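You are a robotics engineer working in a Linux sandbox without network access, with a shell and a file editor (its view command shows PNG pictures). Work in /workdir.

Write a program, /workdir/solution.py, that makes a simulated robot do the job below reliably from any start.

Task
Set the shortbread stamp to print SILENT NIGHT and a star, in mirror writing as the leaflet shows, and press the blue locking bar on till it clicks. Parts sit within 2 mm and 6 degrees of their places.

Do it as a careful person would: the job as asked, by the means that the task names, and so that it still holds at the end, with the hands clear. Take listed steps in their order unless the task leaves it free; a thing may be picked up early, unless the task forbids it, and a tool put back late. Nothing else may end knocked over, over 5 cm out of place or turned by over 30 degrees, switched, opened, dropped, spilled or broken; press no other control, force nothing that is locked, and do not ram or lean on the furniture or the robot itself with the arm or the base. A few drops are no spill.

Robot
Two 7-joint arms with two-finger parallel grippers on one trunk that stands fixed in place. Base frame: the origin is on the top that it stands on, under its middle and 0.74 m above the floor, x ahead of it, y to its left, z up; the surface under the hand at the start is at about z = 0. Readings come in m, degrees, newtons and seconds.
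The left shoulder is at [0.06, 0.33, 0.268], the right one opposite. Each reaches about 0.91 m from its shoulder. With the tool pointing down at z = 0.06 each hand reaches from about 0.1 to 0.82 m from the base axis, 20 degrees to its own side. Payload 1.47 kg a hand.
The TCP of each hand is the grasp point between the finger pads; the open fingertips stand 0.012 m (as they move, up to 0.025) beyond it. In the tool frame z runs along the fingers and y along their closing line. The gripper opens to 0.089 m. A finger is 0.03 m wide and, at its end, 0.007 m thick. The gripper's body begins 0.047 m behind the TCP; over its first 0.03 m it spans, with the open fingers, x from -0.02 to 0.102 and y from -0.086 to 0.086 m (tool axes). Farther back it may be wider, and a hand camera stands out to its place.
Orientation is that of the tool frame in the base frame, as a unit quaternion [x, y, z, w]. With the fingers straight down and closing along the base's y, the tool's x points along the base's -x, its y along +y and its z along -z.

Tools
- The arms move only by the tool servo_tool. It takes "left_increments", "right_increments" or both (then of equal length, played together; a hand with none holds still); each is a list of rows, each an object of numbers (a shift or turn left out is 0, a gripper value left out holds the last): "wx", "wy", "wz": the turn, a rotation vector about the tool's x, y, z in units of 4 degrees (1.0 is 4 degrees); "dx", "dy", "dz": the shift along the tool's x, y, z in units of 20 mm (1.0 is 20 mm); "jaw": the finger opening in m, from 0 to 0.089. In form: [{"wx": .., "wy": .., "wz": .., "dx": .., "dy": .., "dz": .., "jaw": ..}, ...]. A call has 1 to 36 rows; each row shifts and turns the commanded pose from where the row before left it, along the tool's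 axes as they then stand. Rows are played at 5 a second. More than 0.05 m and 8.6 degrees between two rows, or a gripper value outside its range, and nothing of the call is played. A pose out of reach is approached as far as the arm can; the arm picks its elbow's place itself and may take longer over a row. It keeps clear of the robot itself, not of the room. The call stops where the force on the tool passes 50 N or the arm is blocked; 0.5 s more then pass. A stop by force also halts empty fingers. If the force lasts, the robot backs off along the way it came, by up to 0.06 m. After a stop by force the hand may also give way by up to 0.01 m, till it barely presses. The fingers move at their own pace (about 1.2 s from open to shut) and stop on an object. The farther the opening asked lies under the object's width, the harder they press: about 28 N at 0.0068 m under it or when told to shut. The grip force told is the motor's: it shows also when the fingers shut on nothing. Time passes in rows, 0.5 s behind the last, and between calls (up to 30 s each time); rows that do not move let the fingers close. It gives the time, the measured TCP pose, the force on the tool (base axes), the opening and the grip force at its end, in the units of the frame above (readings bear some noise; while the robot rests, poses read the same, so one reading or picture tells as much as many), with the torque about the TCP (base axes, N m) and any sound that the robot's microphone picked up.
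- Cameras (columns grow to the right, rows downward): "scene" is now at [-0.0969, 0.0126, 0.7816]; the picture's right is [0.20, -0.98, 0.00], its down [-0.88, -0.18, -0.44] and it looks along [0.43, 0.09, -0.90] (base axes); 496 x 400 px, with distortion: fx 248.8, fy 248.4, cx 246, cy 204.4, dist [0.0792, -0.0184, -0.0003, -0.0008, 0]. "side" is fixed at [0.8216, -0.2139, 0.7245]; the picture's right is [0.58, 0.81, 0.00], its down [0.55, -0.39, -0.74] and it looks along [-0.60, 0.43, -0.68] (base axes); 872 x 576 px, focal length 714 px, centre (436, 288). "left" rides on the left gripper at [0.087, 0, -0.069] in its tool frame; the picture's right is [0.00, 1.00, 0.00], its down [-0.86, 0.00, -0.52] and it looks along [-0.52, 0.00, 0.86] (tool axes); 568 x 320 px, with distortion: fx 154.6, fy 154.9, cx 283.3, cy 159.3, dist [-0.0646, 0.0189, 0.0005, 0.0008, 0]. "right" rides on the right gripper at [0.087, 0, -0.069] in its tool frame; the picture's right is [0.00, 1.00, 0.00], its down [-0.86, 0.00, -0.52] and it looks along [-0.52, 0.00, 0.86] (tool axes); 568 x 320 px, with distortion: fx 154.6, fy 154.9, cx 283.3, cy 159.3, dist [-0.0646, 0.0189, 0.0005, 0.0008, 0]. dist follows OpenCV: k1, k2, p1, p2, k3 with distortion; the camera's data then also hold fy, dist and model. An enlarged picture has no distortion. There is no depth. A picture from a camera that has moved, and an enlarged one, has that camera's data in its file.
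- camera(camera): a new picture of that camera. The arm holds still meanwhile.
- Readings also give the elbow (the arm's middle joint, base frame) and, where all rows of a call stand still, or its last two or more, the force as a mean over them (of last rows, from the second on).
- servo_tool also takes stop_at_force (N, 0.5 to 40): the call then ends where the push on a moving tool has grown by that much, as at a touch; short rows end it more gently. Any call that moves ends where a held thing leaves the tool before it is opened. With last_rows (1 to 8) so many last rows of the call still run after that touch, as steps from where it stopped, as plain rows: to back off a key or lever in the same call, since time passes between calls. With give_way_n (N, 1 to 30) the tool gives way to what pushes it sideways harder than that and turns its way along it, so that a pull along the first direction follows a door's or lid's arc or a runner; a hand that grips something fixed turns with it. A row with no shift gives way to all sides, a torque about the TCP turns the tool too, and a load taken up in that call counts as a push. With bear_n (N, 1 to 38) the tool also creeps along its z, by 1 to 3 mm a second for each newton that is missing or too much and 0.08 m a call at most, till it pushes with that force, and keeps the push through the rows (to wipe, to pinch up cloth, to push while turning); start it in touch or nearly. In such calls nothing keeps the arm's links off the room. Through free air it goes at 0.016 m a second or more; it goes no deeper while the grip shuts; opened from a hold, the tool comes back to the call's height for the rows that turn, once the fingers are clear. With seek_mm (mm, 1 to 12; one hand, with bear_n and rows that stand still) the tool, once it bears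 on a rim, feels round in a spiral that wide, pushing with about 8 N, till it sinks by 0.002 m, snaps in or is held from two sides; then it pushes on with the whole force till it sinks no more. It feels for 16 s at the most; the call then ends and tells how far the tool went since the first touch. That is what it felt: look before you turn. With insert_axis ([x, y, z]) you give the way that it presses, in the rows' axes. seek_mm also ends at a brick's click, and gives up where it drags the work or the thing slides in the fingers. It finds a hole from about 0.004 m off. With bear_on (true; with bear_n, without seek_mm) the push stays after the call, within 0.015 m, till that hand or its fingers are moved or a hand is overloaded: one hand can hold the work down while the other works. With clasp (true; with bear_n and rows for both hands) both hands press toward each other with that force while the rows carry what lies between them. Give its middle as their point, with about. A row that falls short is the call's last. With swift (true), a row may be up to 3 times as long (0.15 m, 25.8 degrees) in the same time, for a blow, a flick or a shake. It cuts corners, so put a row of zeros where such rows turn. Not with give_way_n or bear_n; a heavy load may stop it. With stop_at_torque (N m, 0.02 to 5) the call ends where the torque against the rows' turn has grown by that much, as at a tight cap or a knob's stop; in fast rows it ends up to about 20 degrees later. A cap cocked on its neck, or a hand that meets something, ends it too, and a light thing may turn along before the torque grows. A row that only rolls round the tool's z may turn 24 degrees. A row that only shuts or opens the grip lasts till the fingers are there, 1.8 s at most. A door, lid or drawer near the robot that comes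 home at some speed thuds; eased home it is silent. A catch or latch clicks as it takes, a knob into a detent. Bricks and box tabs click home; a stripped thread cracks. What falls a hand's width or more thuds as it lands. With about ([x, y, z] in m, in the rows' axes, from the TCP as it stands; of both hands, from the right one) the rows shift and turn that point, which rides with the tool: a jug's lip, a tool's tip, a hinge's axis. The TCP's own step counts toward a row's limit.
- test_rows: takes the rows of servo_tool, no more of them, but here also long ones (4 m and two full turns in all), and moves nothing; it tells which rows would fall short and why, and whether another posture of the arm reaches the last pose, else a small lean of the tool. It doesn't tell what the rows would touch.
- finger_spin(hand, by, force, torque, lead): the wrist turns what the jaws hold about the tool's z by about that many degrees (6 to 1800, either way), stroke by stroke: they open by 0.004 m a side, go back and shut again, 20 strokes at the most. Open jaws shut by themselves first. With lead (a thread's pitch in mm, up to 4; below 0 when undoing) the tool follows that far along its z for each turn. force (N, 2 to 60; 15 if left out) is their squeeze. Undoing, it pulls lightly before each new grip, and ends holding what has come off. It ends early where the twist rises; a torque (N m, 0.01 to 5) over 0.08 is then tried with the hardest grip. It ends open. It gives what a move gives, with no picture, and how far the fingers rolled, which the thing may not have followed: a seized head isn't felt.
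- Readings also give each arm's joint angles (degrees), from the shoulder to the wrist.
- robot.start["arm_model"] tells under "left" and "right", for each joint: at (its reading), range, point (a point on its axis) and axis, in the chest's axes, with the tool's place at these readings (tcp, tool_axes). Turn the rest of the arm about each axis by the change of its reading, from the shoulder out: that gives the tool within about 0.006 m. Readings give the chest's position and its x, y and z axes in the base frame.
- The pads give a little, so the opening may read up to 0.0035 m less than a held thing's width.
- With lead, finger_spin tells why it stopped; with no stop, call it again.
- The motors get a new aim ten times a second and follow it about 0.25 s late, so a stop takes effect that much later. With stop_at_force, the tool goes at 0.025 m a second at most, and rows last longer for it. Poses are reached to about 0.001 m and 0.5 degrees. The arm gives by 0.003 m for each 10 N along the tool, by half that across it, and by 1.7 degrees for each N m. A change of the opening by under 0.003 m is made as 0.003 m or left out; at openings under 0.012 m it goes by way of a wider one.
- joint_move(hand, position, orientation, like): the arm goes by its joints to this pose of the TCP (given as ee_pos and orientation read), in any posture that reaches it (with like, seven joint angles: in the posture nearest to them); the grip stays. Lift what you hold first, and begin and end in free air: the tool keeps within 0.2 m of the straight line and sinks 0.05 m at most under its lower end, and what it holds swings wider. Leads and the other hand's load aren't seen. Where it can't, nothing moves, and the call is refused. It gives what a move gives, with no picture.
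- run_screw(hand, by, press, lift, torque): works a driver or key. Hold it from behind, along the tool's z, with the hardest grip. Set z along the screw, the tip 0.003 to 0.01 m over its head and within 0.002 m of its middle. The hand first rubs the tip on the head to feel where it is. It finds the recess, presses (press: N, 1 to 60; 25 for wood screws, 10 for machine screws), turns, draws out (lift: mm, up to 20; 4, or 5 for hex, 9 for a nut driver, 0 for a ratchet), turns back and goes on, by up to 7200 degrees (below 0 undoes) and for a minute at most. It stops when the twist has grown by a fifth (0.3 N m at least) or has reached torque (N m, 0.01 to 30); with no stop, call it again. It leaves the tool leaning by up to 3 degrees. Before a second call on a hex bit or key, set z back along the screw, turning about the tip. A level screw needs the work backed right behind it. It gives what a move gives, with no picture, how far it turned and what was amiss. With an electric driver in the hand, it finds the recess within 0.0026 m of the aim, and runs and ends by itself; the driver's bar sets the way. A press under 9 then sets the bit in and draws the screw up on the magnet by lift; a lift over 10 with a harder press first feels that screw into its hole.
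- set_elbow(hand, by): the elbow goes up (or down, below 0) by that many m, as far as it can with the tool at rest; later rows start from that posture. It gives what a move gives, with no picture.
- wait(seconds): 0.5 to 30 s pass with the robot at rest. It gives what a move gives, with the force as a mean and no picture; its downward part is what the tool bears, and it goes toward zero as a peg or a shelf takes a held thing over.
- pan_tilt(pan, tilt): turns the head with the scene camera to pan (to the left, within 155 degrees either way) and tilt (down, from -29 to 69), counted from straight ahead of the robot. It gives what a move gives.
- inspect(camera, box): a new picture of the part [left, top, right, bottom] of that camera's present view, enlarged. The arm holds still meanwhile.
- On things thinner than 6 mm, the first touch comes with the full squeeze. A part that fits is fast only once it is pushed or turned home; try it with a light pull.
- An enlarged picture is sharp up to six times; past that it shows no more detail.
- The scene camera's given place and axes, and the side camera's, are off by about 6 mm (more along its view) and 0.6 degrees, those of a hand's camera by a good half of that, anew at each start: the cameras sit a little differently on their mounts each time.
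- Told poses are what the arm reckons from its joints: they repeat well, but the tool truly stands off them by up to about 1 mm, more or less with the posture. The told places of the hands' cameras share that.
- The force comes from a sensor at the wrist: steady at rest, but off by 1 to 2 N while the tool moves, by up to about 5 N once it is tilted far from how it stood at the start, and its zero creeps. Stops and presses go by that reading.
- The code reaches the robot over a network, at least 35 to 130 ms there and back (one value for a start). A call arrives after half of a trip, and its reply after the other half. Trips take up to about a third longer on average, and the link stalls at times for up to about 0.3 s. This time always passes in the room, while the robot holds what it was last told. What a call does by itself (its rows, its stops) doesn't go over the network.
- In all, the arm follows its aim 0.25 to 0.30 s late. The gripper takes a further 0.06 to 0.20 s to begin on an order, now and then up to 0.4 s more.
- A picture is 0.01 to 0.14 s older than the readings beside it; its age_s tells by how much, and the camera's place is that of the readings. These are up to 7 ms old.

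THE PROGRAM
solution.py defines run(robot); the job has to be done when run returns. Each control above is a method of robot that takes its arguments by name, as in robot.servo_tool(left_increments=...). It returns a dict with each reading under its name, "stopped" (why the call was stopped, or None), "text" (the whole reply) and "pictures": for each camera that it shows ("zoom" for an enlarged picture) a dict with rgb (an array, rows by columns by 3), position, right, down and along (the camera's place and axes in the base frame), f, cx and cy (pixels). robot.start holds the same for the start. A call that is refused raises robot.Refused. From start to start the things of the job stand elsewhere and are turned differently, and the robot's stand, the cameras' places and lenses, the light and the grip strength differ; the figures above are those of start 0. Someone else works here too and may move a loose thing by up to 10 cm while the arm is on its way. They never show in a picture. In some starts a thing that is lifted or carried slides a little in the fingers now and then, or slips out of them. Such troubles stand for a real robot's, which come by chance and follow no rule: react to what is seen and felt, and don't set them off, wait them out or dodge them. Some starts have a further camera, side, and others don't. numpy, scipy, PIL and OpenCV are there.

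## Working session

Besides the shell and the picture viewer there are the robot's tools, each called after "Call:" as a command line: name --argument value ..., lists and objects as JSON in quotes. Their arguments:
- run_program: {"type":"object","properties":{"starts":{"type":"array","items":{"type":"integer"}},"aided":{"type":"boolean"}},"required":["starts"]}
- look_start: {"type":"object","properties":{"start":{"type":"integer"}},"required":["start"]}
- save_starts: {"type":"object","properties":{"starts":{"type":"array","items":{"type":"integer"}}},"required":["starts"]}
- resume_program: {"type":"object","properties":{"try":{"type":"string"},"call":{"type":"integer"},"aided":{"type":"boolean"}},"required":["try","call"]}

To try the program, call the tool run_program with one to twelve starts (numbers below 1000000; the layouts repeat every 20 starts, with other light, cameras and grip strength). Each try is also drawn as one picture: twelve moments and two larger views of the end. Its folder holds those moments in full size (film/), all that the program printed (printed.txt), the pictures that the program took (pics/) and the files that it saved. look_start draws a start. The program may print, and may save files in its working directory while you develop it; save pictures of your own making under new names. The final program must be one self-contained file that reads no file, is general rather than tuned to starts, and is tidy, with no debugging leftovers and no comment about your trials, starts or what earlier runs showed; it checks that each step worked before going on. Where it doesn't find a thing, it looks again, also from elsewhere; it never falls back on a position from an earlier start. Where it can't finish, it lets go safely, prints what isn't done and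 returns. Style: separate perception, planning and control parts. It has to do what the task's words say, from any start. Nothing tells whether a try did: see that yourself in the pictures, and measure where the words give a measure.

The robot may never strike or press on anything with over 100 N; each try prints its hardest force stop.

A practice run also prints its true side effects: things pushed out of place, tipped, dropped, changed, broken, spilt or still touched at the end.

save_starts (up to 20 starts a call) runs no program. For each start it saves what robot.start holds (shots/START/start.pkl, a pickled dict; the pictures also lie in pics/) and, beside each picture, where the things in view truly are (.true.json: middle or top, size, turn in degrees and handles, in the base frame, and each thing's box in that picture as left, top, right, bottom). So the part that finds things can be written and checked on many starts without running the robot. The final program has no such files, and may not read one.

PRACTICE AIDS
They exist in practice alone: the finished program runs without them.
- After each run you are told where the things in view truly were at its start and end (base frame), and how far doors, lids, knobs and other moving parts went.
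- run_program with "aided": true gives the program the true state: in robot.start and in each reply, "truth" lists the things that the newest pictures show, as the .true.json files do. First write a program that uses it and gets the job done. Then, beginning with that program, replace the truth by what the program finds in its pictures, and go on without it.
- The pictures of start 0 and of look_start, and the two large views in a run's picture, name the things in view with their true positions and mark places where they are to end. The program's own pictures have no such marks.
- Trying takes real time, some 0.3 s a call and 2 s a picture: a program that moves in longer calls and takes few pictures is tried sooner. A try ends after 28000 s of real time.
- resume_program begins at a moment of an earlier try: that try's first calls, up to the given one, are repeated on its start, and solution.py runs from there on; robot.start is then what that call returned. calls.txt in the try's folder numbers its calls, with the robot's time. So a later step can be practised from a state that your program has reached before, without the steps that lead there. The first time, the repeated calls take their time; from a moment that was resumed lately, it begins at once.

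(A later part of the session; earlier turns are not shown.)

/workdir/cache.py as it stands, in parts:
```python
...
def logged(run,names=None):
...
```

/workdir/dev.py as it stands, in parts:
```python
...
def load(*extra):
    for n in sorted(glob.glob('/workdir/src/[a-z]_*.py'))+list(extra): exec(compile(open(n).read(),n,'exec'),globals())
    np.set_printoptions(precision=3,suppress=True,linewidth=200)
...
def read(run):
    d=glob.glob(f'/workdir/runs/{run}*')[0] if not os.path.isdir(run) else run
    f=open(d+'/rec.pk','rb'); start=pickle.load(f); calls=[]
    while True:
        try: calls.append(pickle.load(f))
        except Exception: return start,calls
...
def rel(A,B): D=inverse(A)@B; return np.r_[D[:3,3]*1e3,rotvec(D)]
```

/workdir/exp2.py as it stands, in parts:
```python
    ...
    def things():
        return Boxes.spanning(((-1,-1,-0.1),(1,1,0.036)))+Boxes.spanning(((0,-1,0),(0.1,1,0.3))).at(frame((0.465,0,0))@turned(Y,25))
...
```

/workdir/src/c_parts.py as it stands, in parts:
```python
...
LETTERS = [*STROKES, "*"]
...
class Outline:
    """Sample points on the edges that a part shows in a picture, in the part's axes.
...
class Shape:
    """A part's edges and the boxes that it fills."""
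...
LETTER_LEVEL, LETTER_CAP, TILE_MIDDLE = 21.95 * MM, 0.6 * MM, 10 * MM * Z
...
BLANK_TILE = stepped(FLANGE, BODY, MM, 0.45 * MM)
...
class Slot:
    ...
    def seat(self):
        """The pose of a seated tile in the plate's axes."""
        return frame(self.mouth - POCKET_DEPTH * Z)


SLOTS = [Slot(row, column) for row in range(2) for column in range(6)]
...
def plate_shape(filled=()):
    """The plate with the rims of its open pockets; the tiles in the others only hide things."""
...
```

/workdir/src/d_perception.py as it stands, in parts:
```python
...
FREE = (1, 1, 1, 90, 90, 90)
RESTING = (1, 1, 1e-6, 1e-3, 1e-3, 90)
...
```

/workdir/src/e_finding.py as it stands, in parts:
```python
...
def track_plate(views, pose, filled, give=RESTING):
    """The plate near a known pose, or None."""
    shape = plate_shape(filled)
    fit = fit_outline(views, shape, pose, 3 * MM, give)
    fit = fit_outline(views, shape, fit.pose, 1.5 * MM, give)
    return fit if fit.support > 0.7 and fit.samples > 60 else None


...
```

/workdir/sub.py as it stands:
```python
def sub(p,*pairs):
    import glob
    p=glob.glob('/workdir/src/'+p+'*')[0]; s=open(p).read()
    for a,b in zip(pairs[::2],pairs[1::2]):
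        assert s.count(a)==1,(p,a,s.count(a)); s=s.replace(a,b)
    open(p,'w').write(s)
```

```bash
cd /workdir; cat src/h_*.py src/i_*.py src/j_*.py
```

```text
# =============================================================================
# Control: looking round
# =============================================================================

class Scout:
    """Moves the hand cameras about and keeps the scene up to date."""

    def __init__(self, cell):
        self.cell, self.scene = cell, cell.scene
        self.side_steps = itertools.cycle((0.2, 0.26, 0.14))

    def survey(self):
        """Finds everything on the table anew, each time from other places."""
        scene, aside, stations = self.scene, next(self.side_steps), []
        if not any(arm.parked for arm in self.cell.arms):
            self.cell.park_both()
        for arm in sorted(self.cell.arms, key=lambda arm: arm.parked):
            if scene.plate is None:
                self.search_plate(arm)
            if not arm.calibrated:
                self.calibrate(arm)
            stations.append(self.overview(arm, aside))
        board = find_board(stations)
        plate = best_fit(filter(None, (find_plate(views, scene.filled) for views in stations)))
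        if board is None or plate is None:
            scene.plate = None
            raise Trouble("the board or the plate was not found")
        scene.board, scene.leaflet, scene.plate = board, find_leaflet(stations, board), plate.pose
        scene.bar = find_bar(stations, scene)
        if scene.filled:
            self.review()
        scene.tiles, doubtful, scene.clutter = find_tiles(stations, scene)
        for spot in sorted(doubtful, key=lambda spot: self.cell.effort(arm, spot)):
            self.examine(spot)

    def search_plate(self, arm):
        for y in (0.0, 0.2 * arm.side, -0.2 * arm.side):
            if self.cell.travel(arm, overview_points(y)):
                fit = find_plate(arm.cover(work_area(y), 2.2), self.scene.filled)
                if fit:
                    self.scene.plate = fit.pose
                    return
        raise Trouble("the stamp plate was not found")

    def calibrate(self, arm):
        """Learns how the hand camera sits and which colour cast it has, from four views of the plate."""
        middle, sightings = self.scene.plate[:3, 3], []
        for yaw, pitch in ((-90, 0), (180, 20), (90, -5), (0, 15)):
            goals = [viewpoint(middle, 0.24, yaw * arm.side + turn, pitch, 15) for turn in (0, 20, -20, 40, -40)]
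            if self.cell.travel(arm, goals):
                view = arm.snap(middle, 2.2)
                fit = find_plate([view], self.scene.filled, FREE)
                if fit:
                    sightings.append((view.told, inverse(view.pose) @ fit.pose))
                    white = white_of(view, fit.pose)
        if len(sightings) >= 3:
            error, plate, spread = fit_mount(sightings, self.scene.plate)
            if spread < 0.8 * MM:
                arm.mount_error, arm.white, arm.calibrated, self.scene.plate = error, white, True, plate
                return
        self.scene.plate = None
        raise Trouble(f"the {arm.name} camera could not be set by the plate")

    def overview(self, arm, aside):
        """Pictures of this arm's half of the board, from one place."""
        middle = self.scene.board.poses[0] if len(self.scene.board.poses) else self.scene.plate
        y = middle[1, 3] + aside * arm.side
        if not self.cell.travel(arm, overview_points(y)):
            raise Trouble(f"the {arm.name} arm found no place to look from")
        return arm.cover(work_area(y), 3.6)

    def visit(self, point, goals):
        """The arm that has gone to one of these viewpoints of a point, or None."""
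        return next((arm for arm in self.cell.arms_for(point) if self.cell.travel(arm, goals(arm))), None)

    def examine(self, spot):
        """Takes close looks at a spot and adds the tile that is there to the scene."""
        scene = self.scene
        arm = self.visit(spot, lambda arm: close_viewpoints(spot, yaws_near(arm.yaw)))
        tile = None
        if arm:
            views = [arm.snap(spot, 5, scene.board)]
            tile = upright_tile(views, spot, scene.level_under(spot), 0.75)
        if arm and tile is None:
            aside = [arm.yaw + turn for turn in (100, -100, 130, -130, 70, -70, 180)]
            if self.cell.travel(arm, close_viewpoints(spot, aside)):
                views.append(arm.snap(spot, 5, scene.board))
            tile = study_tile(views, spot, scene)
        if tile is None:
            scene.clutter += Boxes.spanning(block(24, 24, -12, 12) + spot)
        elif all(distance(tile.pose, other.pose) > 0.012 for other in scene.tiles):
            scene.tiles.append(tile)

    def review(self):
        """Keeps as filled only the slots whose tiles are seen to sit right, from one side or the other."""
        scene, seated, sides = self.scene, set(), [90, -90]
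        while sides and not seated >= scene.filled:
            middle, side = scene.plate[:3, 3], heading_of(scene.plate) + sides.pop()
            arm = self.visit(middle, lambda arm: (viewpoint(middle, 0.23, side + turn, -5, 22)
                                                  for turn in (0, 20, -20, 40, -40)))
            if arm:
                views = arm.cover(Boxes.spanning(block(180, 110, 0, 17)).at(scene.plate).corners(), 3.6)
                fit = track_plate(views, scene.plate, scene.filled) or find_plate(views, scene.filled)
                if fit is None:
                    raise Trouble("the plate is not where it was")
                scene.plate = fit.pose
                seated |= {slot for slot in scene.filled - seated if is_seated(views, scene.plate, slot)}
        scene.filled = seated


# =============================================================================
# Control: taking, setting down and pressing
# =============================================================================

SEATED_WITHIN = 1.7 * MM
SEARCH_RADII = np.array([0.7, 1.2, 1.8, 2.4]) * MM
PRESS_FORCES = (12, 17, 22, 27, 32)


class Handler:
    """Works the tiles and the bar with the fingers."""

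    def __init__(self, cell):
        self.cell, self.scene = cell, cell.scene

    def hover_over(self, arm, pose, opening):
        if not self.cell.travel(arm, [hover(pose, opening, arm.load_boxes)], None if arm.load else opening):
            self.cell.avoided.append(pose)
            raise Trouble(f"the {arm.name} arm found no way to its work")

    def take_tile(self, arm, tile, grip):
        """Looks at a tile once more and picks it up; False if the grip must be planned again."""
        self.hover_over(arm, tile.pose @ grip.tool, grip.opening)
        fit = track_tile(arm.snap(tile.middle, 5, self.scene.board), tile)
        if fit is None:
            raise Trouble("a tile is not where it was")
        planned, tile.pose = tile.pose, fit.pose
        if not self.still_fits(arm, planned, tile.pose, grip, self.scene.solids(but=tile)):
            return False
        self.grasp(arm, TILE_SHAPES[tile.letter], tile.pose, grip)
        self.scene.tiles.remove(tile)
        return True

    def take_bar(self, arm, grip):
        """Looks at the bar once more and picks it up; False if the grip must be planned again."""
        planned = self.scene.bar
        self.hover_over(arm, planned @ grip.tool, grip.opening)
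        fit = track_bar([arm.snap(planned[:3, 3], 1.6)], planned, (1, 1, 1.5 * MM, 2, 2, 90))
        if fit is None:
            raise Trouble("the bar is not where it was")
        self.scene.bar = fit.pose
        if not self.still_fits(arm, planned, fit.pose, grip, self.scene.solids(but=fit.pose)):
            return False
        self.grasp(arm, BAR, fit.pose, grip)
        self.scene.bar = None
        return True

    def still_fits(self, arm, planned, found, grip, things):
        return (distance(planned, found) < 4 * MM and angle_between(planned, found) < 8
                and self.cell.room(arm, things).lets_in(found @ grip.tool, grip.opening))

    def grasp(self, arm, shape, part, grip):
        pose = part @ grip.tool
        arm.move(backed(pose, 0.018))
        if arm.feel_toward(pose, 5 * MM, 5) < 2.5 * MM:
            arm.set_jaw(0)
            if abs(arm.gap - grip.width) < 3 * MM:
                held = inverse(grip.tool)
                held[[0, 2], 3] = (inverse(arm.pose) @ part)[[0, 2], 3]
                arm.load = Load(shape, held, grip, pose)
                arm.move(raised(pose, arm.gap, arm.load_boxes))
                return
            arm.set_jaw(grip.opening)
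        self.cell.avoided.append(pose)
        raise Trouble("the fingers did not get hold of the part")

    def release(self, arm):
        opening, arm.load = arm.load.grip.opening, None
        arm.set_jaw(opening)
        self.withdraw(arm)

    @staticmethod
    def withdraw(arm):
        """Draws the hand out along the fingers and up to travel height."""
        if distance(raised(arm.aim, arm.gap, arm.load_boxes), arm.aim) > 2 * MM:
            out = backed(arm.aim, 0.018)
            arm.follow(sweep(arm.aim, out, shift=0.009) + sweep(out, hover(arm.aim, arm.gap, arm.load_boxes), shift=0.02))

    def put_down(self, arm, pose):
        """Lowers the load to this tool pose, or till it touches, and lets it go."""
        self.hover_over(arm, pose, arm.load.grip.opening)
        arm.move(backed(pose, 0.018))
        arm.feel_toward(shifted(pose, -MM * Z), 2.5 * MM, 3)
        self.release(arm)

    def insert(self, arm, seat, depth, zoom):
        """Brings the load over its seat in the plate, measures both there, and feels it in."""
        scene, load = self.scene, arm.load
        self.hover_over(arm, scene.plate @ seat @ inverse(load.held), load.grip.opening)
        for _ in range(3):
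            if not arm.holding:
                raise Trouble("the part has slipped out of the fingers")
            held = track_held(arm.snap_load(zoom), load.shape, arm.pose, load.held)
            load.held = load.held if held is None else held
            fit = track_plate([arm.snap(apply(scene.plate, 0.6 * seat[:3, 3]), 2.2)], scene.plate, scene.filled)
            if fit is None:
                raise Trouble("the plate is not where it was")
            scene.plate = fit.pose
            goal = scene.plate @ seat @ inverse(load.held)
            if self.feel_in(arm, goal, depth):
                return
            self.withdraw(arm)
        raise Trouble("the part would not go into its place")

    @staticmethod
    def feel_in(arm, goal, depth):
        """Lowers the load gently; if it lands on a rim, circles under a light push till it drops in."""
        def is_down():
            return arm.pose[2, 3] - goal[2, 3] < SEATED_WITHIN

        for height in (8 * MM, 2.5 * MM):
            arm.move(shifted(goal, (depth + height) * Z), shift=8 * MM)
        arm.feel_toward(shifted(goal, -1.5 * MM * Z), MM, 2)
        for radius in SEARCH_RADII:
            if is_down() or not arm.holding:
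                break
            centre = shifted(goal, (arm.pose[2, 3] - goal[2, 3]) * Z)
            angles = np.linspace(0, 2 * np.pi, 11) + radius / MM * 3
            ring = [shifted(centre, radius * np.array([np.cos(a), np.sin(a), 0])) for a in angles]
            arm.play([centre, *ring, centre, centre], bear_n=2.5)
        return arm.holding and is_down()

    def set_tile(self, arm, slot, seat):
        self.insert(arm, seat, POCKET_DEPTH, 6)
        self.scene.filled.add(slot)
        self.release(arm)
        view = arm.snap(apply(self.scene.plate, 0.7 * slot.mouth), 2.8)
        fit = track_plate([view], self.scene.plate, self.scene.filled)
        self.scene.plate = fit.pose if fit else self.scene.plate
        if not is_seated([view], self.scene.plate, slot):
            raise Trouble(f"tile {slot.letter} is not seen to sit in its pocket")

    def press_bar(self, arm, seat):
        """Sets the bar on its pegs and presses, harder and harder, till it clicks."""
        self.insert(arm, seat, PEG_HEIGHT, 1.5)
        for force in PRESS_FORCES:
            arm.play([arm.aim] * 12, bear_n=force)
            if self.cell.link.heard_click():
                self.scene.locked = True
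                self.release(arm)
                return
        raise Trouble("the bar did not click")

    def recover(self):
        """Brings the hands clear, and puts a part that is still held back where it was taken."""
        for arm in self.cell.arms:
            if not arm.holding:
                arm.load = None
            self.withdraw(arm)
            if arm.load:
                self.put_down(arm, arm.load.origin)

    def let_go(self):
        """Sets a part that is still held down on whatever is under it, and parks the arms."""
        for arm in self.cell.arms:
            if arm.holding:
                arm.feel_toward(shifted(arm.aim, -arm.load_boxes.at(arm.aim).lowest() * Z), 5 * MM, 3)
                self.release(arm)
            arm.load = None
            self.withdraw(arm)
        self.cell.park_both()


# =============================================================================
# The job
# =============================================================================

MOST_FRUITLESS_ROUNDS, MOST_STEPS_A_ROUND = 7, 50


class Job:
    """Sets the top row, then the bottom row, then locks the bar; after any trouble it looks round anew."""

    def __init__(self, robot):
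        self.cell = Cell(robot)
        self.scene, self.scout, self.handler = self.cell.scene, Scout(self.cell), Handler(self.cell)

    def run(self):
        most_filled = fruitless = 0
        while not self.scene.locked and fruitless < MOST_FRUITLESS_ROUNDS:
            try:
                self.handler.recover()
                self.scout.survey()
                self.work()
            except Trouble as trouble:
                print(f"Trouble: {trouble}.")
                fruitless = 0 if len(self.scene.filled) > most_filled else fruitless + 1
                most_filled = max(most_filled, len(self.scene.filled))
        try:
            self.handler.let_go()
        except Trouble as trouble:
            print(f"The arms are not parked: {trouble}.")
        self.report()

    def report(self):
        if self.scene.locked:
            print("The stamp is set and its bar has clicked home.")
        else:
            letters = " ".join(slot.letter for slot in self.scene.open_slots()) or "none"
            print(f"Not done: the bar is not locked. Tiles that are not set: {letters}.")

    def work(self):
        for _ in range(MOST_STEPS_A_ROUND):
            slots = self.scene.open_slots()
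            row = [slot for slot in slots if slot.row == slots[0].row]
            if not ((self.set_a_tile(row) or self.turn_a_tile(row)) if slots else self.lock_the_bar()):
                self.cell.avoided.clear()
                raise Trouble(f"no way was found to set {' '.join(s.letter for s in row) or 'the bar'}")
            if self.scene.locked:
                return
        raise Trouble("the work is not getting on")

    def by_effort(self, tiles):
        """Every pairing of an arm and a tile, the handiest first."""
        return sorted(itertools.product(self.cell.arms, tiles), key=lambda pair: self.cell.effort(pair[0], pair[1].middle))

    def set_a_tile(self, row):
        """Takes one standing tile straight to its slot in this row, if any can go that way."""
        scene = self.scene
        for arm, tile in self.by_effort([tile for tile in scene.tiles if tile.upright]):
            room = self.cell.room(arm, scene.solids(but=tile))
            for slot in row:
                if slot.letter == tile.letter and scene.is_clear(slot, but=tile):
                    seats = seats_of(slot.seat, slot.letter in HALF_TURN_ALIKE)
                    move = direct_move(room, arm.aim, tile.pose, SETTING_GRIPS, scene.plate, seats)
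                    if move:
                        if self.handler.take_tile(arm, tile, move[0]):
                            self.handler.set_tile(arm, slot, move[1])
                        return True
        return False

    def turn_a_tile(self, row):
        """Stands up, turns or shifts one tile so that this row can go on."""
        for tiles in tiles_to_turn(self.scene, row):
            for arm, tile in self.by_effort(tiles):
                room = self.cell.room(arm, self.scene.solids(but=tile))
                move = turning_move(room, tile, free_spots(self.scene, tile))
                if move:
                    grip, down = move
                    if self.handler.take_tile(arm, tile, grip):
                        self.handler.put_down(arm, down)
                        self.scout.examine(apply(down @ inverse(grip.tool), TILE_MIDDLE))
                    return True
        return False

    def lock_the_bar(self):
        scene = self.scene
        self.scout.review()
        if scene.open_slots() or scene.bar is None:
            raise Trouble("a tile does not sit right" if scene.open_slots() else "the bar was not found")
        for arm in self.cell.arms_for(scene.bar[:3, 3]):
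            room = self.cell.room(arm, scene.solids(but=scene.bar))
            move = direct_move(room, arm.aim, scene.bar, BAR_GRIPS, scene.plate, seats_of(BAR_SEAT, True))
            if move:
                if self.handler.take_bar(arm, move[0]):
                    self.handler.press_bar(arm, move[1])
                return True
        return False


def run(robot):
    Job(robot).run()
```

```bash
cd /workdir; cat dev.py cache.py trace.py show.py
```

```text
import pickle,glob,time,sys,os
from show import sheet
def load(*extra):
    for n in sorted(glob.glob('/workdir/src/[a-z]_*.py'))+list(extra): exec(compile(open(n).read(),n,'exec'),globals())
    np.set_printoptions(precision=3,suppress=True,linewidth=200)
def draw(view,shape,pose,sc=1,im=None,col=(255,0,0)):
    if im is None: im=cv2.resize(np.clip(view.rgb,0,255).astype('u1'),None,fx=sc,fy=sc,interpolation=cv2.INTER_CUBIC)
    _,_,px,_=visible_edges(view,shape,pose)
    for p in (px+0.5)*sc-0.5: cv2.circle(im,(int(p[0]*16),int(p[1]*16)),12,col,-1,cv2.LINE_AA,4)
    return im
def read(run):
    d=glob.glob(f'/workdir/runs/{run}*')[0] if not os.path.isdir(run) else run
    f=open(d+'/rec.pk','rb'); start=pickle.load(f); calls=[]
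    while True:
        try: calls.append(pickle.load(f))
        except Exception: return start,calls
class Diverged(BaseException): pass
class Replay:
    class Refused(Exception): pass
    def __init__(s,run,strict=False): s.start,s.calls=read(run); s.k=0; s.strict=strict
    def __getattr__(s,name):
        def call(**a):
            if s.k>=len(s.calls): raise Diverged('end')
            n,b,r=s.calls[s.k]
            if n!=name or (set(a)!=set(b)): raise Diverged(f'{s.k}: {name} vs {n}')
            s.k+=1
            if isinstance(r,str): raise s.Refused(r)
            return r
        return call
def zooms(calls): return [(k,a['camera'],r['pictures']['zoom']) for k,(n,a,r) in enumerate(calls) if n=='inspect']
def rel(A,B): D=inverse(A)@B; return np.r_[D[:3,3]*1e3,rotvec(D)]
import pickle, os, sys, importlib.util
spec=importlib.util.spec_from_file_location('tr','/workdir/trace.py'); tr=importlib.util.module_from_spec(spec); spec.loader.exec_module(tr)
import dev, numpy as np
def convert(x):
    """Rebuilds an object of a replayed run with the classes of the present source."""
    n=type(x).__name__
    if n in('View','Boxes','Scene','Tile','Shape','Outline','Fit','Grip','Room','Chain'):
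        y=object.__new__(getattr(dev,n)); y.__dict__.update({k:convert(v) for k,v in vars(x).items()}); return y
    if n=='Slot': return dev.Slot(x.row,x.column)
    if isinstance(x,(list,tuple,set)): return type(x)(convert(v) for v in x)
    return x
def logged(run,names=None):
    f=f'/workdir/runs/{run}/log.pk'
    if not os.path.exists(f):
        ns,LOG,job,r=tr.replay(run,False); memo={}
        def conv(x):
            n=type(x).__name__
            if n=='View':
                if id(x) not in memo: y=object.__new__(dev.View); y.__dict__.update(vars(x)); y.blockers=convert(x.blockers); y.smooth=None; y.rgb=x.rgb.astype('f2'); memo[id(x)]=y
                return memo[id(x)]
            if isinstance(x,(list,tuple)): return type(x)(conv(v) for v in x)
            return convert(x)
        pickle.dump([(n,k,conv(a),conv(o)) for n,k,a,o in LOG if n not in('_go','reaches','feel_toward','feel_in')],open(f,'wb'))
    L=[e for e in pickle.load(open(f,'rb')) if names is None or e[0] in names]
    def fix(x):
        if type(x).__name__=='View':
            if x.smooth is None: x.rgb=x.rgb.astype('f4'); x.smooth=dev.cv2.GaussianBlur(x.rgb,(0,0),0.8)
        elif isinstance(x,(list,tuple)):
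            for v in x: fix(v)
    for e in L: fix(e[2])
    return L
def maps(stations,s,spots=()):
    D=dev; ims=[]
    for V in stations:
        P=D.table_map(V,0.022); im=np.clip(P.rgb*P.seen[...,None],0,255).astype('u1')
        for B,c in ((s.leaflet,(255,0,0)),(s.board,(255,255,0)),(s.clutter,(255,0,255)),(D.ROBOT_FEET,(0,0,255))):
            cs=D.cv2.findContours(P.covered_by(B).astype('u1'),D.cv2.RETR_LIST,D.cv2.CHAIN_APPROX_NONE)[0]; D.cv2.drawContours(im,cs,-1,c,1)
        for p in spots: D.cv2.circle(im,tuple(int(v) for v in (p[:2]-P.pose[:2,3])/1e-3+P.middle),20,(0,255,255),1)
        im=im.transpose(1,0,2)[::-1,::-1]; cols=np.flatnonzero(im.any(axis=(0,2))); ims.append(im)
    return ims
"""trace.py RUN [from to]: replays a run with its own solution.py and logs the steps; keeps perception calls in LOG."""
import sys,glob,functools,pickle,time
import numpy as np
import dev
def replay(run,verbose=True,span=(0,1e9),quiet=()):
    d=glob.glob(f'/workdir/runs/{run}')[0]
    ns={'__name__':'sol'}; import types; m=types.ModuleType('sol'); sys.modules['sol']=m; ns=m.__dict__
    exec(compile(open(d+'/solution.py').read(),'sol.py','exec'),ns)
    r=dev.Replay(d); LOG=[]; lines=[]
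    def now():
        for k in range(r.k-1,-1,-1):
            x=r.calls[k][2]
            if isinstance(x,dict) and 'time_s' in x: return x['time_s']
        return 0
    def say(*a):
        if verbose and span[0]<=r.k<=span[1] and a[0] not in quiet: print(f'{r.k:3d} {now():4.0f}s',*a)
    def P(T): return '(%.0f %.0f %.1f | h%.0f t%.0f)'%(*T[:3,3]*1e3,ns['heading_of'](T),ns['tilt_of'](T))
    def H(T): return '(%.0f %.0f %.0f | y%.0f r%.0f p%.0f)'%(*T[:3,3]*1e3,*ns['hand_angles'](T))
    def rel(A,B): D=np.linalg.inv(A)@B; return np.round(np.r_[D[:3,3]*1e3,ns['rotvec'](D)],1)
    import copy
    def hook(name,show,owner=None):
        o=ns[owner] if owner else None; f=getattr(o,name) if o else ns[name]
        static=o is not None and isinstance(o.__dict__[name],staticmethod)
        def g(*a,**k):
            a0=[copy.copy(x) if type(x).__name__ in('Tile','Scene') else x for x in a]
            for x in a0:
                if type(x).__name__=='Scene': x.tiles=list(x.tiles); x.filled=set(x.filled)
            a0=[set(x) if isinstance(x,set) else x for x in a0]
            try: out=f(*a,**k)
            except ns['Trouble'] as e: raise
            LOG.append((name,r.k,a0,out))
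            s=show(a0,out)
            if s is not None: say(name,s)
            return out
        if o: setattr(o,name,staticmethod(g) if static else g)
        else: ns[name]=g
    F=lambda f:'None' if f is None else 's%.2f n%d'%(f.support,f.samples)
    hook('track_tile',lambda a,o:f'{a[1].letter} {P(a[1].pose)} {F(o)} {rel(a[1].pose,o.pose)[[0,1,5]] if o else ""}')
    hook('track_held',lambda a,o:'None' if o is None else f'{rel(a[3],o)}')
    hook('track_plate',lambda a,o:f'{F(o)} {rel(a[1],o.pose)[[0,1,5]] if o else ""}' if o is None or o.support<0.85 or np.abs(rel(a[1],o.pose)[:2]).max()>1.5 else None)
    hook('track_bar',lambda a,o:f'{F(o)} {P(a[1])} {rel(a[1],o.pose) if o else ""}')
    hook('is_seated',lambda a,o:None if o else f'{a[2].letter} NO')
    hook('study_tile',lambda a,o:f'{np.round(a[1]*1e3)} -> '+('None' if o is None else f'{o.letter} {P(o.pose)}'))
    hook('upright_tile',lambda a,o:None if o else f'{np.round(a[1]*1e3)} None')
    hook('find_tiles',lambda a,o:f'{"".join(sorted(t.letter for t in o[0]))} doubtful {[tuple(int(v) for v in s[:2]*1e3) for s in o[1]]} clutter {len(o[2].poses)}')
    hook('find_bar',lambda a,o:'None' if o is None else P(o))
    hook('fit_mount',lambda a,o:f'n{len(a[0])} rms {o[2]*1e3:.2f}')
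    hook('turning_move',lambda a,o:f'{a[1].letter} {P(a[1].pose)} '+('None' if o is None else f'pick {H(a[1].pose@o[0].tool)} w{o[0].width*1e3:.0f} down {H(o[1])} tile {P(o[1]@np.linalg.inv(o[0].tool))}'))
    hook('direct_move',lambda a,o:None if o else f'{P(a[2])} None')
    hook('feel_toward',lambda a,o:f'{a[0].name[0]} short {o*1e3:.1f} {(a[0].link.readings["stopped"] or "")[:22]}' if o>0.0028 else None,'Arm')
    hook('feel_in',lambda a,o:f'{a[0].name[0]} {o} {np.round((a[0].pose[:3,3]-a[1][:3,3])*1e3,1)} gap {a[0].gap*1e3:.1f}','Handler')
    hook('_go',lambda a,o:None if o else f'{a[1].name} FAILED from {H(a[1].aim)} j7 {a[1].joints[6]:.0f}'+(f' to {H(a[2][0])}' if isinstance(a[2],list) else ''),'Cell')
    hook('reaches',lambda a,o:None if o else f'{a[0].name[0]} NO to {H(a[1][-1])} '+a[0].link.readings['text'][:int(__import__("os").environ.get("TXT",0))],'Arm')
    ns['print']=lambda *a:say('>>>',*a)
    job=ns['Job'](r)
    try: job.run()
    except dev.Diverged as e: print('diverged',e)
    return ns,LOG,job,r
if __name__=='__main__':
    import os
    replay(sys.argv[1],True,tuple(map(int,sys.argv[2:4])) or (0,1e9),os.environ.get('Q','').split(','))
import sys,pickle,numpy as np,cv2
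def sheet(ims,out,cols,sc=1.0,labels=None):
    ims=[cv2.resize(np.ascontiguousarray(m),None,fx=sc,fy=sc,interpolation=cv2.INTER_AREA if sc<1 else cv2.INTER_CUBIC) for m in ims]
    h=max(m.shape[0] for m in ims); w=max(m.shape[1] for m in ims)
    W=np.zeros((h*((len(ims)+cols-1)//cols),w*cols,3),np.uint8)
    for i,m in enumerate(ims):
        if labels: cv2.putText(m,str(labels[i]),(2,12),0,0.42,(255,255,0),1)
        W[(i//cols)*h:(i//cols)*h+m.shape[0],(i%cols)*w:(i%cols)*w+m.shape[1]]=m
    cv2.imwrite(out,W[...,::-1])
if __name__=='__main__':
    V=[v for f in sys.argv[4:] for v in pickle.load(open(f,'rb'))['views'] if any(v['kind'].startswith(k) for k in sys.argv[1].split(','))]
    sheet([v['pic']['rgb'] for v in V],'pics/m.png',int(sys.argv[2]),float(sys.argv[3]),[v['kind'] for v in V])
```

```bash
cd /workdir; cat exp4.py; ls runs runs/012*; cat runs/012*/printed.txt | cut -c1-260; cat runs/012*/calls.txt | cut -c1-200 | head -30
```

```text
def run(robot):
    cell=Cell(robot); link=cell.link; R,L=cell.arms; LOG=open('log.txt','w')
    def jm(a,p,tag=''):
        like,ok=a.chain.postures([p]); j0=a.joints; t0=link.readings['time_s']
        J=np.linspace(j0,like[0],21); T=a.chain.link_motions(J)[:,6]@a.chain.tool
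        try: r=link.call('joint_move',hand=a.name,position=[float(v) for v in p[:3,3]],orientation=[float(v) for v in Rotation.from_matrix(p[:3,:3]).as_quat()],like=[float(v) for v in like[0]])
        except Trouble as e: print(a.name[0],tag,np.round(p[:3,3]*1e3),np.round(hand_angles(p)),ok,np.round(like[0]),str(e)[:170],file=LOG,flush=True); return
        a.aim=p
        print(a.name[0],tag,np.round(p[:3,3]*1e3),np.round(hand_angles(p)),'dt %.1f'%(r['time_s']-t0),'dj',np.round(like[0]-j0),'off',np.round(a.joints-like[0]),'err',np.round((a.pose[:3,3]-p[:3,3])*1e3,1),'sink %.0f'%((min(T[0,2,3],T[-1,2,3])-T[:,2,3].min())*1e3),r['stopped'],file=LOG,flush=True)
        return r
    r=jm(L,parking_pose(1)); print(r['text'][:300],file=LOG); jm(R,parking_pose(-1))
    for x,y,yaw in ((.26,0,-90),(.40,-.25,180),(.26,0,90),(.30,-.35,-120),(.30,.2,180),(.30,-.35,180),(.30,-.35,100),(.30,-.35,-100),(.31,-.35,-100),(.26,0,-90)):
        jm(R,hand_pose((x,y,0.14),yaw))
    for x,y in ((.16,-.22),(.15,-.18),(.16,-.285),(.16,.22),(.14,0)):
        for yaw,p in ((180,0),(90,0),(-90,0),(-45,0),(180,-25),(-90,25),(-45,25)):
            q=hand_pose((x,y,0.085),yaw,p); rm=Room(R.chain,TABLE,L.balls())
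            tag='hand %.0f arm %.0f'%(rm.for_hand(q,0.03)*1e3,rm.for_arm([q])[0][0]*1e3)
            if jm(R,shifted(q,0.04*Z),tag):
                R.play(sweep(R.aim,shifted(q,-0.01*Z),shift=0.01)+[shifted(q,-0.01*Z)]); print('     servo',np.round(R.joints),np.round((R.pose[:3,3]-q[:3,3])*1e3+[0,0,10],1),link.readings['stopped'],file=LOG)
                R.play(sweep(R.aim,shifted(q,0.04*Z),shift=0.02)+[shifted(q,0.04*Z)])
        jm(R,hand_pose((.3,-.1,0.16),180))
    jm(R,hand_pose((.55,0,0.13),180),'into leaflet')
runs:
002_start8
003_start8
004_start8
005_start10
005_start12
005_start8
006_start8
006_start9
007_start12
007_start18
008_start12
009_start12
009_start18
010_start0
010_start17
010_start5
010_start9
011_start12
011_start5
011_start9
012_start12

runs/012_start12:
calls.txt
film
film.png
log.txt
pics
printed.txt
rec.pk
solution.py
wall 116 cpu 1
1 4.8 s joint_move
2 9.2 s joint_move
3 11.9 s joint_move
4 13.7 s joint_move
5 17.1 s joint_move
6 22.0 s joint_move
7 25.5 s joint_move
8 27.8 s joint_move
9 30.1 s joint_move
10 34.0 s joint_move
11 34.8 s joint_move
12 36.8 s joint_move
13 39.2 s joint_move
14 40.8 s servo_tool
15 42.1 s servo_tool
16 44.3 s joint_move
17 46.1 s servo_tool
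18 47.6 s servo_tool
19 49.0 s joint_move
20 50.6 s joint_move
21 52.7 s servo_tool
22 54.1 s servo_tool
23 55.8 s joint_move
24 57.0 s servo_tool
25 58.2 s servo_tool
26 62.2 s joint_move
27 64.2 s servo_tool
28 65.6 s servo_tool
29 68.0 s joint_move
30 69.8 s servo_tool
```

```bash
cd /workdir; cut -c1-220 runs/012*/log.txt | head -70; python3 - <<'E'
import dev; dev.load(); from dev import *
s,c=read('012_start12')
print(s['arm_model']['right']['range'])
E
```

```text
l  [280. 530. 250.] [-90.   0.  -0.] dt 4.8 dj [-78. -10.  16.  23.   7. -12. 205.] off [ 1.  0. -1. -0. -1.  0.  1.] err [-0.3  0.1  0. ] sink 0 None
time_s: 4.8
left_ee_pos: [0.2797, 0.5301, 0.25]
left_orientation: [0.707, 0.707, -0.002, -0.001]
left_ft_force: [-0.1, -0.1, -0.1]
left_moment: [0.01, -0.02, 0.0]
left_finger_gap: 0.0888
left_gripper_force: 0.1
left_joint angles: [-40.9, -35.3, -1.1, 144.7, -0.8, 70.9, 48.4]
left_elbow: [-0.0359, 0.
r  [ 280. -530.  250.] [90.  0. -0.] dt 4.4 dj [-103.   -2.   25.   17.   13.  -13.  186.] off [ 1. -0. -1.  0. -0. -0.  0.] err [-0.5  0.1 -0.5] sink 0 None
r  [260.   0. 140.] [-90.   0.  -0.] dt 2.7 dj [100.  27.   1.  -3.   0. -24. -79.] off [-2.  0.  2. -0.  0. -0. -0.] err [-0.5  0.6  0.1] sink 0 None
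r  [ 400. -250.  140.] [180.   0.  -0.] dt 1.8 dj [-44.  -7.  -2.   7.  -0.   0.  45.] off [-1. -0.  0.  0.  0. -0. -0.] err [ 0.2 -0.9  0.3] sink 0 None
r  [260.   0. 140.] [90.  0. -0.] dt 3.4 dj [ 46.   7.  -0.  -7.  -0.  -0. 136.] off [-3.  0.  4. -0.  0.  0. -0.] err [-0.3  0.2 -0.2] sink 0 None
r  [ 300. -350.  140.] [-120.    0.   -0.] dt 4.9 dj [ -60.  -34.   -4.   26.   -0.    9. -213.] off [ 1. -0. -1.  0. -1.  0.  0.] err [-0.2 -0.4  0.2] sink 0 None
r  [300. 200. 140.] [180.   0.  -0.] dt 3.5 dj [ 70.  69.   1. -71.   1.   2. 130.] off [-3.  0.  3. -0. -2.  0.  1.] err [-0.2  0.1  0.2] sink 0 None
r  [ 300. -350.  140.] [180.   0.  -0.] dt 2.3 dj [-68. -69.  -3.  71.   2.  -2. -71.] off [ 0. -0. -0.  0. -0. -0. -0.] err [-0.3 -0.5  0.1] sink 0 None
r  [ 300. -350.  140.] [100.   0.  -0.] dt 2.3 dj [-0.  0.  0. -0.  0.  0. 80.] off [-1. -0.  1. -0.  1. -0. -0.] err [ 0.1 -0.1  0. ] sink 0 None
r  [ 300. -350.  140.] [-100.    0.    0.] dt 3.9 dj [   1.    0.   -1.    0.   -1.    0. -160.] off [ 2. -0. -2.  0. -2. -0.  2.] err [ 0.1  0.  -0.4] sink 0 None
r  [ 310. -350.  140.] [-100.    0.    0.] dt 0.8 dj [-2.  3.  2. -2.  2. -1. -1.] off [ 2.  0. -2.  0. -2. -0.  2.] err [ 0.2  0.1 -0.3] sink 0 None
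r  [260.   0. 140.] [-90.   0.  -0.] dt 2.0 dj [ 61.  31.   2. -24.   2.  -7.  52.] off [-2. -0.  2. -0.  0. -0.  0.] err [-0.3  0.2  0. ] sink 0 None
r hand 13 arm -1000 [ 160. -220.  125.] [180.   0.  -0.] [False] [ 48. -81.   0. 177.   0.  78.  48.] joint_move was refused: it found no way there; nothing moved
r hand 15 arm -1000 [ 160. -220.  125.] [90.  0. -0.] [False] [ 48. -81.   0. 177.   0.  78. 138.] joint_move was refused: it found no way there; nothing moved
r hand 15 arm -1000 [ 160. -220.  125.] [-90.   0.  -0.] dt 2.4 dj [ -9. -72.  -2.  35.  -0.  32. -11.] off [ 23.  -4. -29.   4. -29.   6.  23.] err [ 0.   0.1 -1.2] sink 0 None
     servo [  96. -116.  -67.  181.  -67.  115.    7.] [ 0.4  1.5 10.9] None
r hand 23 arm -1000 [ 160. -220.  125.] [-45.   0.  -0.] [False] [ 48. -81.   0. 177.   0.  78. -87.] joint_move was refused: it found no way there; nothing moved
r hand 44 arm 38 [ 160. -220.  125.] [180.   0. -25.] dt 2.2 dj [-70.  62.  48.  -7.  61. -31.  17.] off [ 0.  0. -1. -0. -0. -0.  0.] err [-0.1  0.3  0.2] sink 0 None
     servo [ 30. -33.  -0. 174.  14.  62.  21.] [-0.7 -0.1 -0.3] None
r hand -13 arm -1000 [ 160. -220.  125.] [-90.   0.  25.] [False] [  -2. -112.    0.  177.   26.  106.  -85.] joint_move was refused: it found no way there; nothing moved
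r hand 26 arm -1000 [ 160. -220.  125.] [-45.   0.  25.] [False] [  13.  -63.    0.  177.   22.   79. -128.] joint_move was refused: it found no way there; nothing moved
r  [ 300. -100.  160.] [180.   0.  -0.] dt 1.4 dj [ 14.  21.   0. -19. -12. -25.  20.] off [-2.  0.  2. -0.  1.  0. -1.] err [-0.3  0.4 -0.1] sink 0 None
r hand 38 arm -1000 [ 150. -180.  125.] [180.   0.  -0.] dt 1.6 dj [ 17. -45.  -2.  27.  -1.  16.  16.] off [-1.  0.  2.  2.  2. -0. -1.] err [-0.1 -0.2 -0.9] sink 0 None
     servo [ 95. -75. -56. 181. -57.  75.  95.] [ 0.   0.3 -0. ] None
r hand 19 arm -1000 [ 150. -180.  125.] [90.  0. -0.] dt 1.7 dj [-40.  16.  44.   1.  44. -18.  53.] off [-2.  0.  3.  2.  3. -0. -2.] err [0.2 0.4 0.1] sink 0 None
     servo [ 43. -66.  23. 181.  23.  65. 133.] [ 0.2 -0.3 29.5] None
r hand 44 arm -1000 [ 150. -180.  125.] [-90.   0.  -0.] dt 4.0 dj [  18.    4.  -20.    1.  -20.   -6. -163.] off [-0.  0. -0.  2.  0. -0. -0.] err [-0.2  0.4  0.2] sink 0 None
     servo [ 95. -76. -57. 181. -57.  75.   5.] [ 0.3 -0.1  0.2] None
r hand 43 arm -1000 [ 150. -180.  125.] [-45.   0.  -0.] dt 2.4 dj [-40.  16.  44.   1.  44. -18. -82.] off [ 0.  0. -0.  2. -0. -0.  0.] err [ 0.2 -0.2 -0.3] sink 0 None
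     servo [ 95. -75. -56. 181. -56.  75. -39.] [ 0.   0.4 -0.2] None
r hand 44 arm 46 [ 150. -180.  125.] [180.   0. -25.] dt 2.1 dj [-60.  43.  44.  -9.  60. -13.  70.] off [-1.  0.  0. -0.  0.  0. -0.] err [0.4 0.4 0.1] sink 0 None
     servo [ 40. -29.   1. 171.  19.  59.  28.] [-0.2 -0.1 -0.1] None
r hand 2 arm -1000 [ 150. -180.  125.] [-90.   0.  25.] [False] [  25. -112.    0.  177.   23.   96.  -60.] joint_move was refused: it found no way there; nothing moved
r hand 43 arm -1000 [ 150. -180.  125.] [-45.   0.  25.] dt 3.7 dj [ -10.  -23.   -1.   10.    8.   -0. -148.] off [-2.  0.  2.  2.  2.  1. -2.] err [-0.2  0.2 -0.4] sink 0 None
     servo [ 70. -86. -80. 181. -57.  75. -68.] [-0.1  0.  -0.3] None
r  [ 300. -100.  160.] [180.   0.  -0.] dt 2.9 dj [-32.  72.  64. -27.  42. -32. 106.] off [-1.  0.  2. -0.  0.  0. -0.] err [ 0.3 -0.3 -0.2] sink 0 None
r hand -16 arm -1000 [ 160. -285.  125.] [180.   0.  -0.] [False] [  24. -106.    0.  177.    0.  100.   24.] joint_move was refused: it found no way there; nothing moved
r hand -20 arm -1000 [ 160. -285.  125.] [90.  0. -0.] [False] [  24. -106.    0.  177.    0.  100.  114.] joint_move was refused: it found no way there; nothing moved
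r hand -20 arm -1000 [ 160. -285.  125.] [-90.   0.  -0.] [False] [  24. -106.    0.  177.    0.  100.  -66.] joint_move was refused: it found no way there; nothing moved
r hand -19 arm -1000 [ 160. -285.  125.] [-45.   0.  -0.] [False] [  24. -106.    0.  177.    0.  100. -111.] joint_move was refused: it found no way there; nothing moved
r hand 21 arm 23 [ 160. -285.  125.] [180.   0. -25.] dt 1.7 dj [-30. -29.  -2.  22.   5.  31. -33.] off [-0. -1.  0.  0.  0.  0. -0.] err [-0.6  0.2 -0.3] sink 0 None
     servo [ 12. -46.   0. 175.   6.  75.  10.] [-0.2 -0.4 22.6] None
r hand -23 arm -1000 [ 160. -285.  125.] [-90.   0.  25.] [False] [ -35. -102.    0.  177.   21.  109. -121.] joint_move was refused: it found no way there; nothing moved
r hand 5 arm -1000 [ 160. -285.  125.] [-45.   0.  25.] [False] [  -9.  -64.    0.  177.   14.   87. -148.] joint_move was refused: it found no way there; nothing moved
r  [ 300. -100.  160.] [180.   0.  -0.] dt 1.6 dj [ 32.  30.  -0. -21.  -5. -34.  33.] off [-2.  0.  2. -0.  1.  0. -1.] err [-0.1  0.4 -0.2] sink 0 None
r hand 13 arm 21 [160. 220. 125.] [180.   0.  -0.] [ True] [ 80.  23.   0. 104.   0.  53.  80.] joint_move was refused: it found no way there; nothing moved
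r hand 15 arm 21 [160. 220. 125.] [90.  0. -0.] [ True] [ 80.  23.   0. 104.   0.  53. 170.] joint_move was refused: it found no way there; nothing moved
r hand 15 arm 21 [160. 220. 125.] [-90.   0.  -0.] [ True] [ 80.  23.   0. 104.   0.  53. -10.] joint_move was refused: it found no way there; nothing moved
r hand -25 arm 21 [160. 220. 125.] [-45.   0.  -0.] [ True] [ 80.  23.   0. 104.   0.  53. -55.] joint_move was refused: it found no way there; nothing moved
r hand 44 arm 75 [160. 220. 125.] [180.   0. -25.] [ True] [71. 29.  0. 96. 26. 66. 58.] joint_move was refused: it found no way there; nothing moved
r hand 27 arm 36 [160. 220. 125.] [-90.   0.  25.] [ True] [ 80.  13.   0. 129.  17.  14. -26.] joint_move was refused: it found no way there; nothing moved
r hand 15 arm 72 [160. 220. 125.] [-45.   0.  25.] [ True] [ 74.  18.   0. 117.  36.  39. -88.] joint_move was refused: it found no way there; nothing moved
r  [ 300. -100.  160.] [180.   0.  -0.] dt 1.2 dj [ 2. -0. -2.  0. -1. -0.  1.] off [-2.  0.  2. -0.  1. -0. -1.] err [ 0.3 -0.1 -0.3] sink 0 None
r hand 44 arm 33 [140.   0. 125.] [180.   0.  -0.] dt 1.5 dj [34.  6. -2.  2. -1. -7. 33.] off [-2.  0.  2.  0.  1. -0. -1.] err [ 0.  -0.4 -0.3] sink 0 None
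     servo [ 73.  -8.   3. 155.   1.  33.  76.] [ 0.4 -0.1 -0.2] None
r hand 17 arm 33 [140.   0. 125.] [90.  0. -0.] dt 2.5 dj [ 4.  0. -4. -0. -1. -0. 91.] off [-5. -0.  5.  0.  2.  0. -1.] err [ 0.1 -0.1 -0.2] sink 0 None
     servo [ 71.  -8.   6. 155.   1.  33. 166.] [ 0.   0.  -0.2] None
r hand 17 arm 33 [140.   0. 125.] [-90.   0.  -0.] dt 4.2 dj [   6.    0.   -6.    0.   -2.   -0. -178.] off [-0.  0.  0. -0.  0.  0. -0.] err [-0.2  0.1 -0.5] sink 0 None
     servo [ 76.  -8.   1. 155.   0.  34. -14.] [ 0.3 -0.2 -0.1] None
r hand 38 arm 33 [140.   0. 125.] [-45.   0.  -0.] dt 1.7 dj [  1.   0.  -1.   0.  -1.  -0. -44.] off [-1. -0.  0. -0.  0.  0. -0.] err [ 0.  -0.1  0.2] sink 0 None
     servo [ 75.  -8.   1. 155.   0.  33. -59.] [ 0.2  0.2 -0.4] None
[[-175.0, 175.0], [-116.0, 118.0], [-175.0, 175.0], [-3.0, 181.0], [-175.0, 175.0], [-95.0, 178.0], [-175.0, 175.0]]
```

```bash
cd /workdir; cp -r src src_v1; cat > t.py <<'E'
from sub import sub
sub('c_','''def plate_shape(filled=()):
    """The plate with the rims of its open pockets; the tiles in the others only hide things."""
''','''def plate_shape(filled=()):
    """The plate with the rims of its open pockets and the letters of the tiles in the others."""
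''','''              for slot in SLOTS if slot not in filled]
    return''','''              for slot in SLOTS if slot not in filled]
    edges += [LETTER_OUTLINES[slot.letter][::4].moved(slot.seat[:3, 3]) for slot in filled]
    return''',
'''        return Outline(*(values[keep] for values in vars(self).values()))
''','''        return Outline(*(values[keep] for values in vars(self).values()))

    def moved(self, by):
        return replace(self, points=self.points + by)
''',
'def lettered_tile(letter):','def letter_outline(letter):',
'''    printed = Outline(points, np.outer(ones, Z), outward, ones > 0, LETTER_CAP * ones)
    return Shape(BLANK_TILE.outline + printed, BLANK_TILE.solid)


TILE_SHAPES = {None: BLANK_TILE, **{letter: lettered_tile(letter) for letter in LETTERS}}
''','''    return Outline(points, np.outer(ones, Z), outward, ones > 0, LETTER_CAP * ones)


LETTER_OUTLINES = {letter: letter_outline(letter) for letter in LETTERS}
TILE_SHAPES = {None: BLANK_TILE, **{letter: Shape(BLANK_TILE.outline + outline, BLANK_TILE.solid)
                                    for letter, outline in LETTER_OUTLINES.items()}}
''')
sub('a_','import dataclass, field','import dataclass, field, replace')
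E
python3 t.py; cat > t.py <<'E'
import dev; dev.load(); from dev import *
from cache import logged
for run in ('011_start12','011_start5'):
    L=logged(run,['track_plate'])
    for n,k,a,o in L:
        if len(a)>3 and a[3]==FREE: continue
        V,pose,filled=a[:3]
        if len(filled)<9: continue
        s=f'{k} n{len(V)} f{len(filled)} '+('None' if o is None else 's%.2f n%d %s'%(o.support,o.samples,rel(pose,o.pose)[[0,1,5]].round(1)))
        for give in (RESTING,(1.5e-3,1.5e-3,1e-6,1e-3,1e-3,2)):
            f=track_plate(V,pose,filled,give)
            s+=' | '+('None' if f is None else 's%.2f n%d %s'%(f.support,f.samples,rel(pose,f.pose)[[0,1,5]].round(1)))
        print(s)
E
python3 t.py
```

```text
300 n1 f9 s0.75 n159 [ 0.2  0.2 -0.2] | None | None
313 n1 f9 s0.93 n178 [ 0.5  1.1 -0.1] | s0.73 n337 [ 0.4  1.1 -0.1] | s0.73 n337 [ 0.4  1.1 -0.1]
320 n1 f10 s0.91 n133 [ 0.4  0.1 -0. ] | None | None
331 n1 f10 s0.92 n198 [-0.1  0.   0. ] | s0.74 n337 [-0.2  0.   0. ] | s0.74 n337 [-0.2  0.   0. ]
337 n1 f11 s0.95 n118 [-0.  0. -0.] | s0.72 n264 [-0.1  0.  -0. ] | s0.72 n264 [-0.1  0.  -0. ]
364 n1 f11 s0.93 n138 [0.2 0.3 0. ] | None | None
371 n1 f12 s0.93 n95 [-0.1 -0.2  0. ] | None | None
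375 n2 f12 s0.96 n393 [-0.7 -0.7 -0.1] | None | None
386 n1 f12 s0.90 n162 [5.1 0.5 0.1] | s0.77 n326 [-0.2  0.5  0.1] | s0.77 n325 [-0.2  0.5  0.1]
396 n1 f12 s0.96 n172 [11.4  0.5  0. ] | None | None
406 n1 f12 s0.93 n174 [ 9.1 -0.   0. ] | None | None
438 n6 f12 s0.98 n360 [-0.  0.  0.] | s0.79 n773 [0.2 0.1 0. ] | s0.79 n773 [0.2 0.1 0. ]
438 n6 f12 s0.97 n334 [-0. -0. -0.] | s0.78 n736 [-0.1  0.   0. ] | s0.78 n736 [-0.1  0.   0. ]
442 n2 f12 s0.95 n380 [ 0.1 -1.1  0.5] | s0.76 n824 [ 0.2 -1.1  0.5] | s0.76 n824 [ 0.2 -1.1  0.5]
446 n2 f12 s0.91 n348 [ 0.1 -0.4  0. ] | s0.74 n792 [ 0.1 -0.4  0. ] | s0.74 n792 [ 0.1 -0.4  0. ]
457 n1 f12 s0.97 n161 [4.4 0.7 0. ] | s0.87 n310 [0.1 0.7 0. ] | s0.87 n310 [0.1 0.7 0. ]
467 n1 f12 s0.90 n176 [ 2.7 -0.2  0.1] | s0.83 n310 [ 0.3 -0.2  0.1] | s0.83 n310 [ 0.3 -0.2  0.1]
359 n1 f9 s0.93 n116 [-0.   0.2 -0. ] | s0.72 n231 [-0.1  0.2 -0. ] | s0.72 n231 [-0.1  0.2 -0. ]
370 n1 f9 s0.93 n176 [-0.2 -0.1  0. ] | s0.79 n304 [-0.3 -0.1  0.1] | s0.79 n304 [-0.3 -0.1  0.1]
376 n1 f10 s0.93 n117 [0.2 0.  0.1] | s0.70 n276 [-0.4 -0.1  0.1] | s0.70 n276 [-0.4 -0.1  0.1]
412 n6 f10 s0.98 n458 [-0. -0. -0.] | s0.79 n767 [-0.1  0.   0. ] | s0.79 n767 [-0.1  0.   0. ]
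412 n6 f10 s0.98 n440 [ 0. -0.  0.] | s0.82 n748 [0.1 0.  0. ] | s0.82 n748 [0.1 0.  0. ]
416 n2 f10 s0.97 n446 [-0.1 -0.5  0.2] | s0.72 n817 [-0.1 -0.5  0.2] | s0.72 n817 [-0.1 -0.5  0.2]
420 n2 f10 s0.93 n424 [ 0.6  1.1 -0.1] | s0.75 n795 [ 0.6  1.  -0.1] | s0.75 n795 [ 0.6  1.  -0.1]
475 n1 f10 s0.87 n156 [-0.3 -0.5 -0.2] | s0.77 n308 [ 0.  -0.6 -0.2] | s0.77 n308 [ 0.  -0.6 -0.2]
482 n1 f11 s0.83 n125 [-0.6 -0.  -0.1] | None | None
511 n1 f11 s0.95 n161 [0.6 0.9 0.4] | s0.76 n319 [0.4 0.9 0.4] | s0.76 n320 [0.3 0.9 0.4]
517 n1 f12 s0.95 n118 [-0.  -0.3 -0.1] | s0.73 n261 [-0.5 -0.2  0.1] | s0.73 n261 [-0.5 -0.2  0.1]
535 n6 f12 s0.98 n372 [-0.  0.  0.] | s0.77 n699 [0.1 0.1 0. ] | s0.77 n699 [0.1 0.1 0. ]
535 n6 f12 s0.89 n341 [ 0.  0. -0.] | s0.73 n667 [-0.2  0.2  0. ] | s0.73 n667 [-0.2  0.2  0. ]
539 n2 f12 s0.98 n348 [-0.5  0.2 -0.2] | None | None
563 n2 f12 s0.98 n351 [0.5 0.3 0.2] | None | None
567 n2 f12 s0.96 n317 [0.  0.4 0. ] | s0.71 n760 [-0.   0.4 -0. ] | s0.71 n760 [-0.   0.4 -0. ]
578 n1 f12 s0.98 n154 [-0.9  0.4 -0. ] | s0.74 n300 [-0.1  0.4 -0. ] | s0.74 n300 [-0.1  0.4 -0. ]
```

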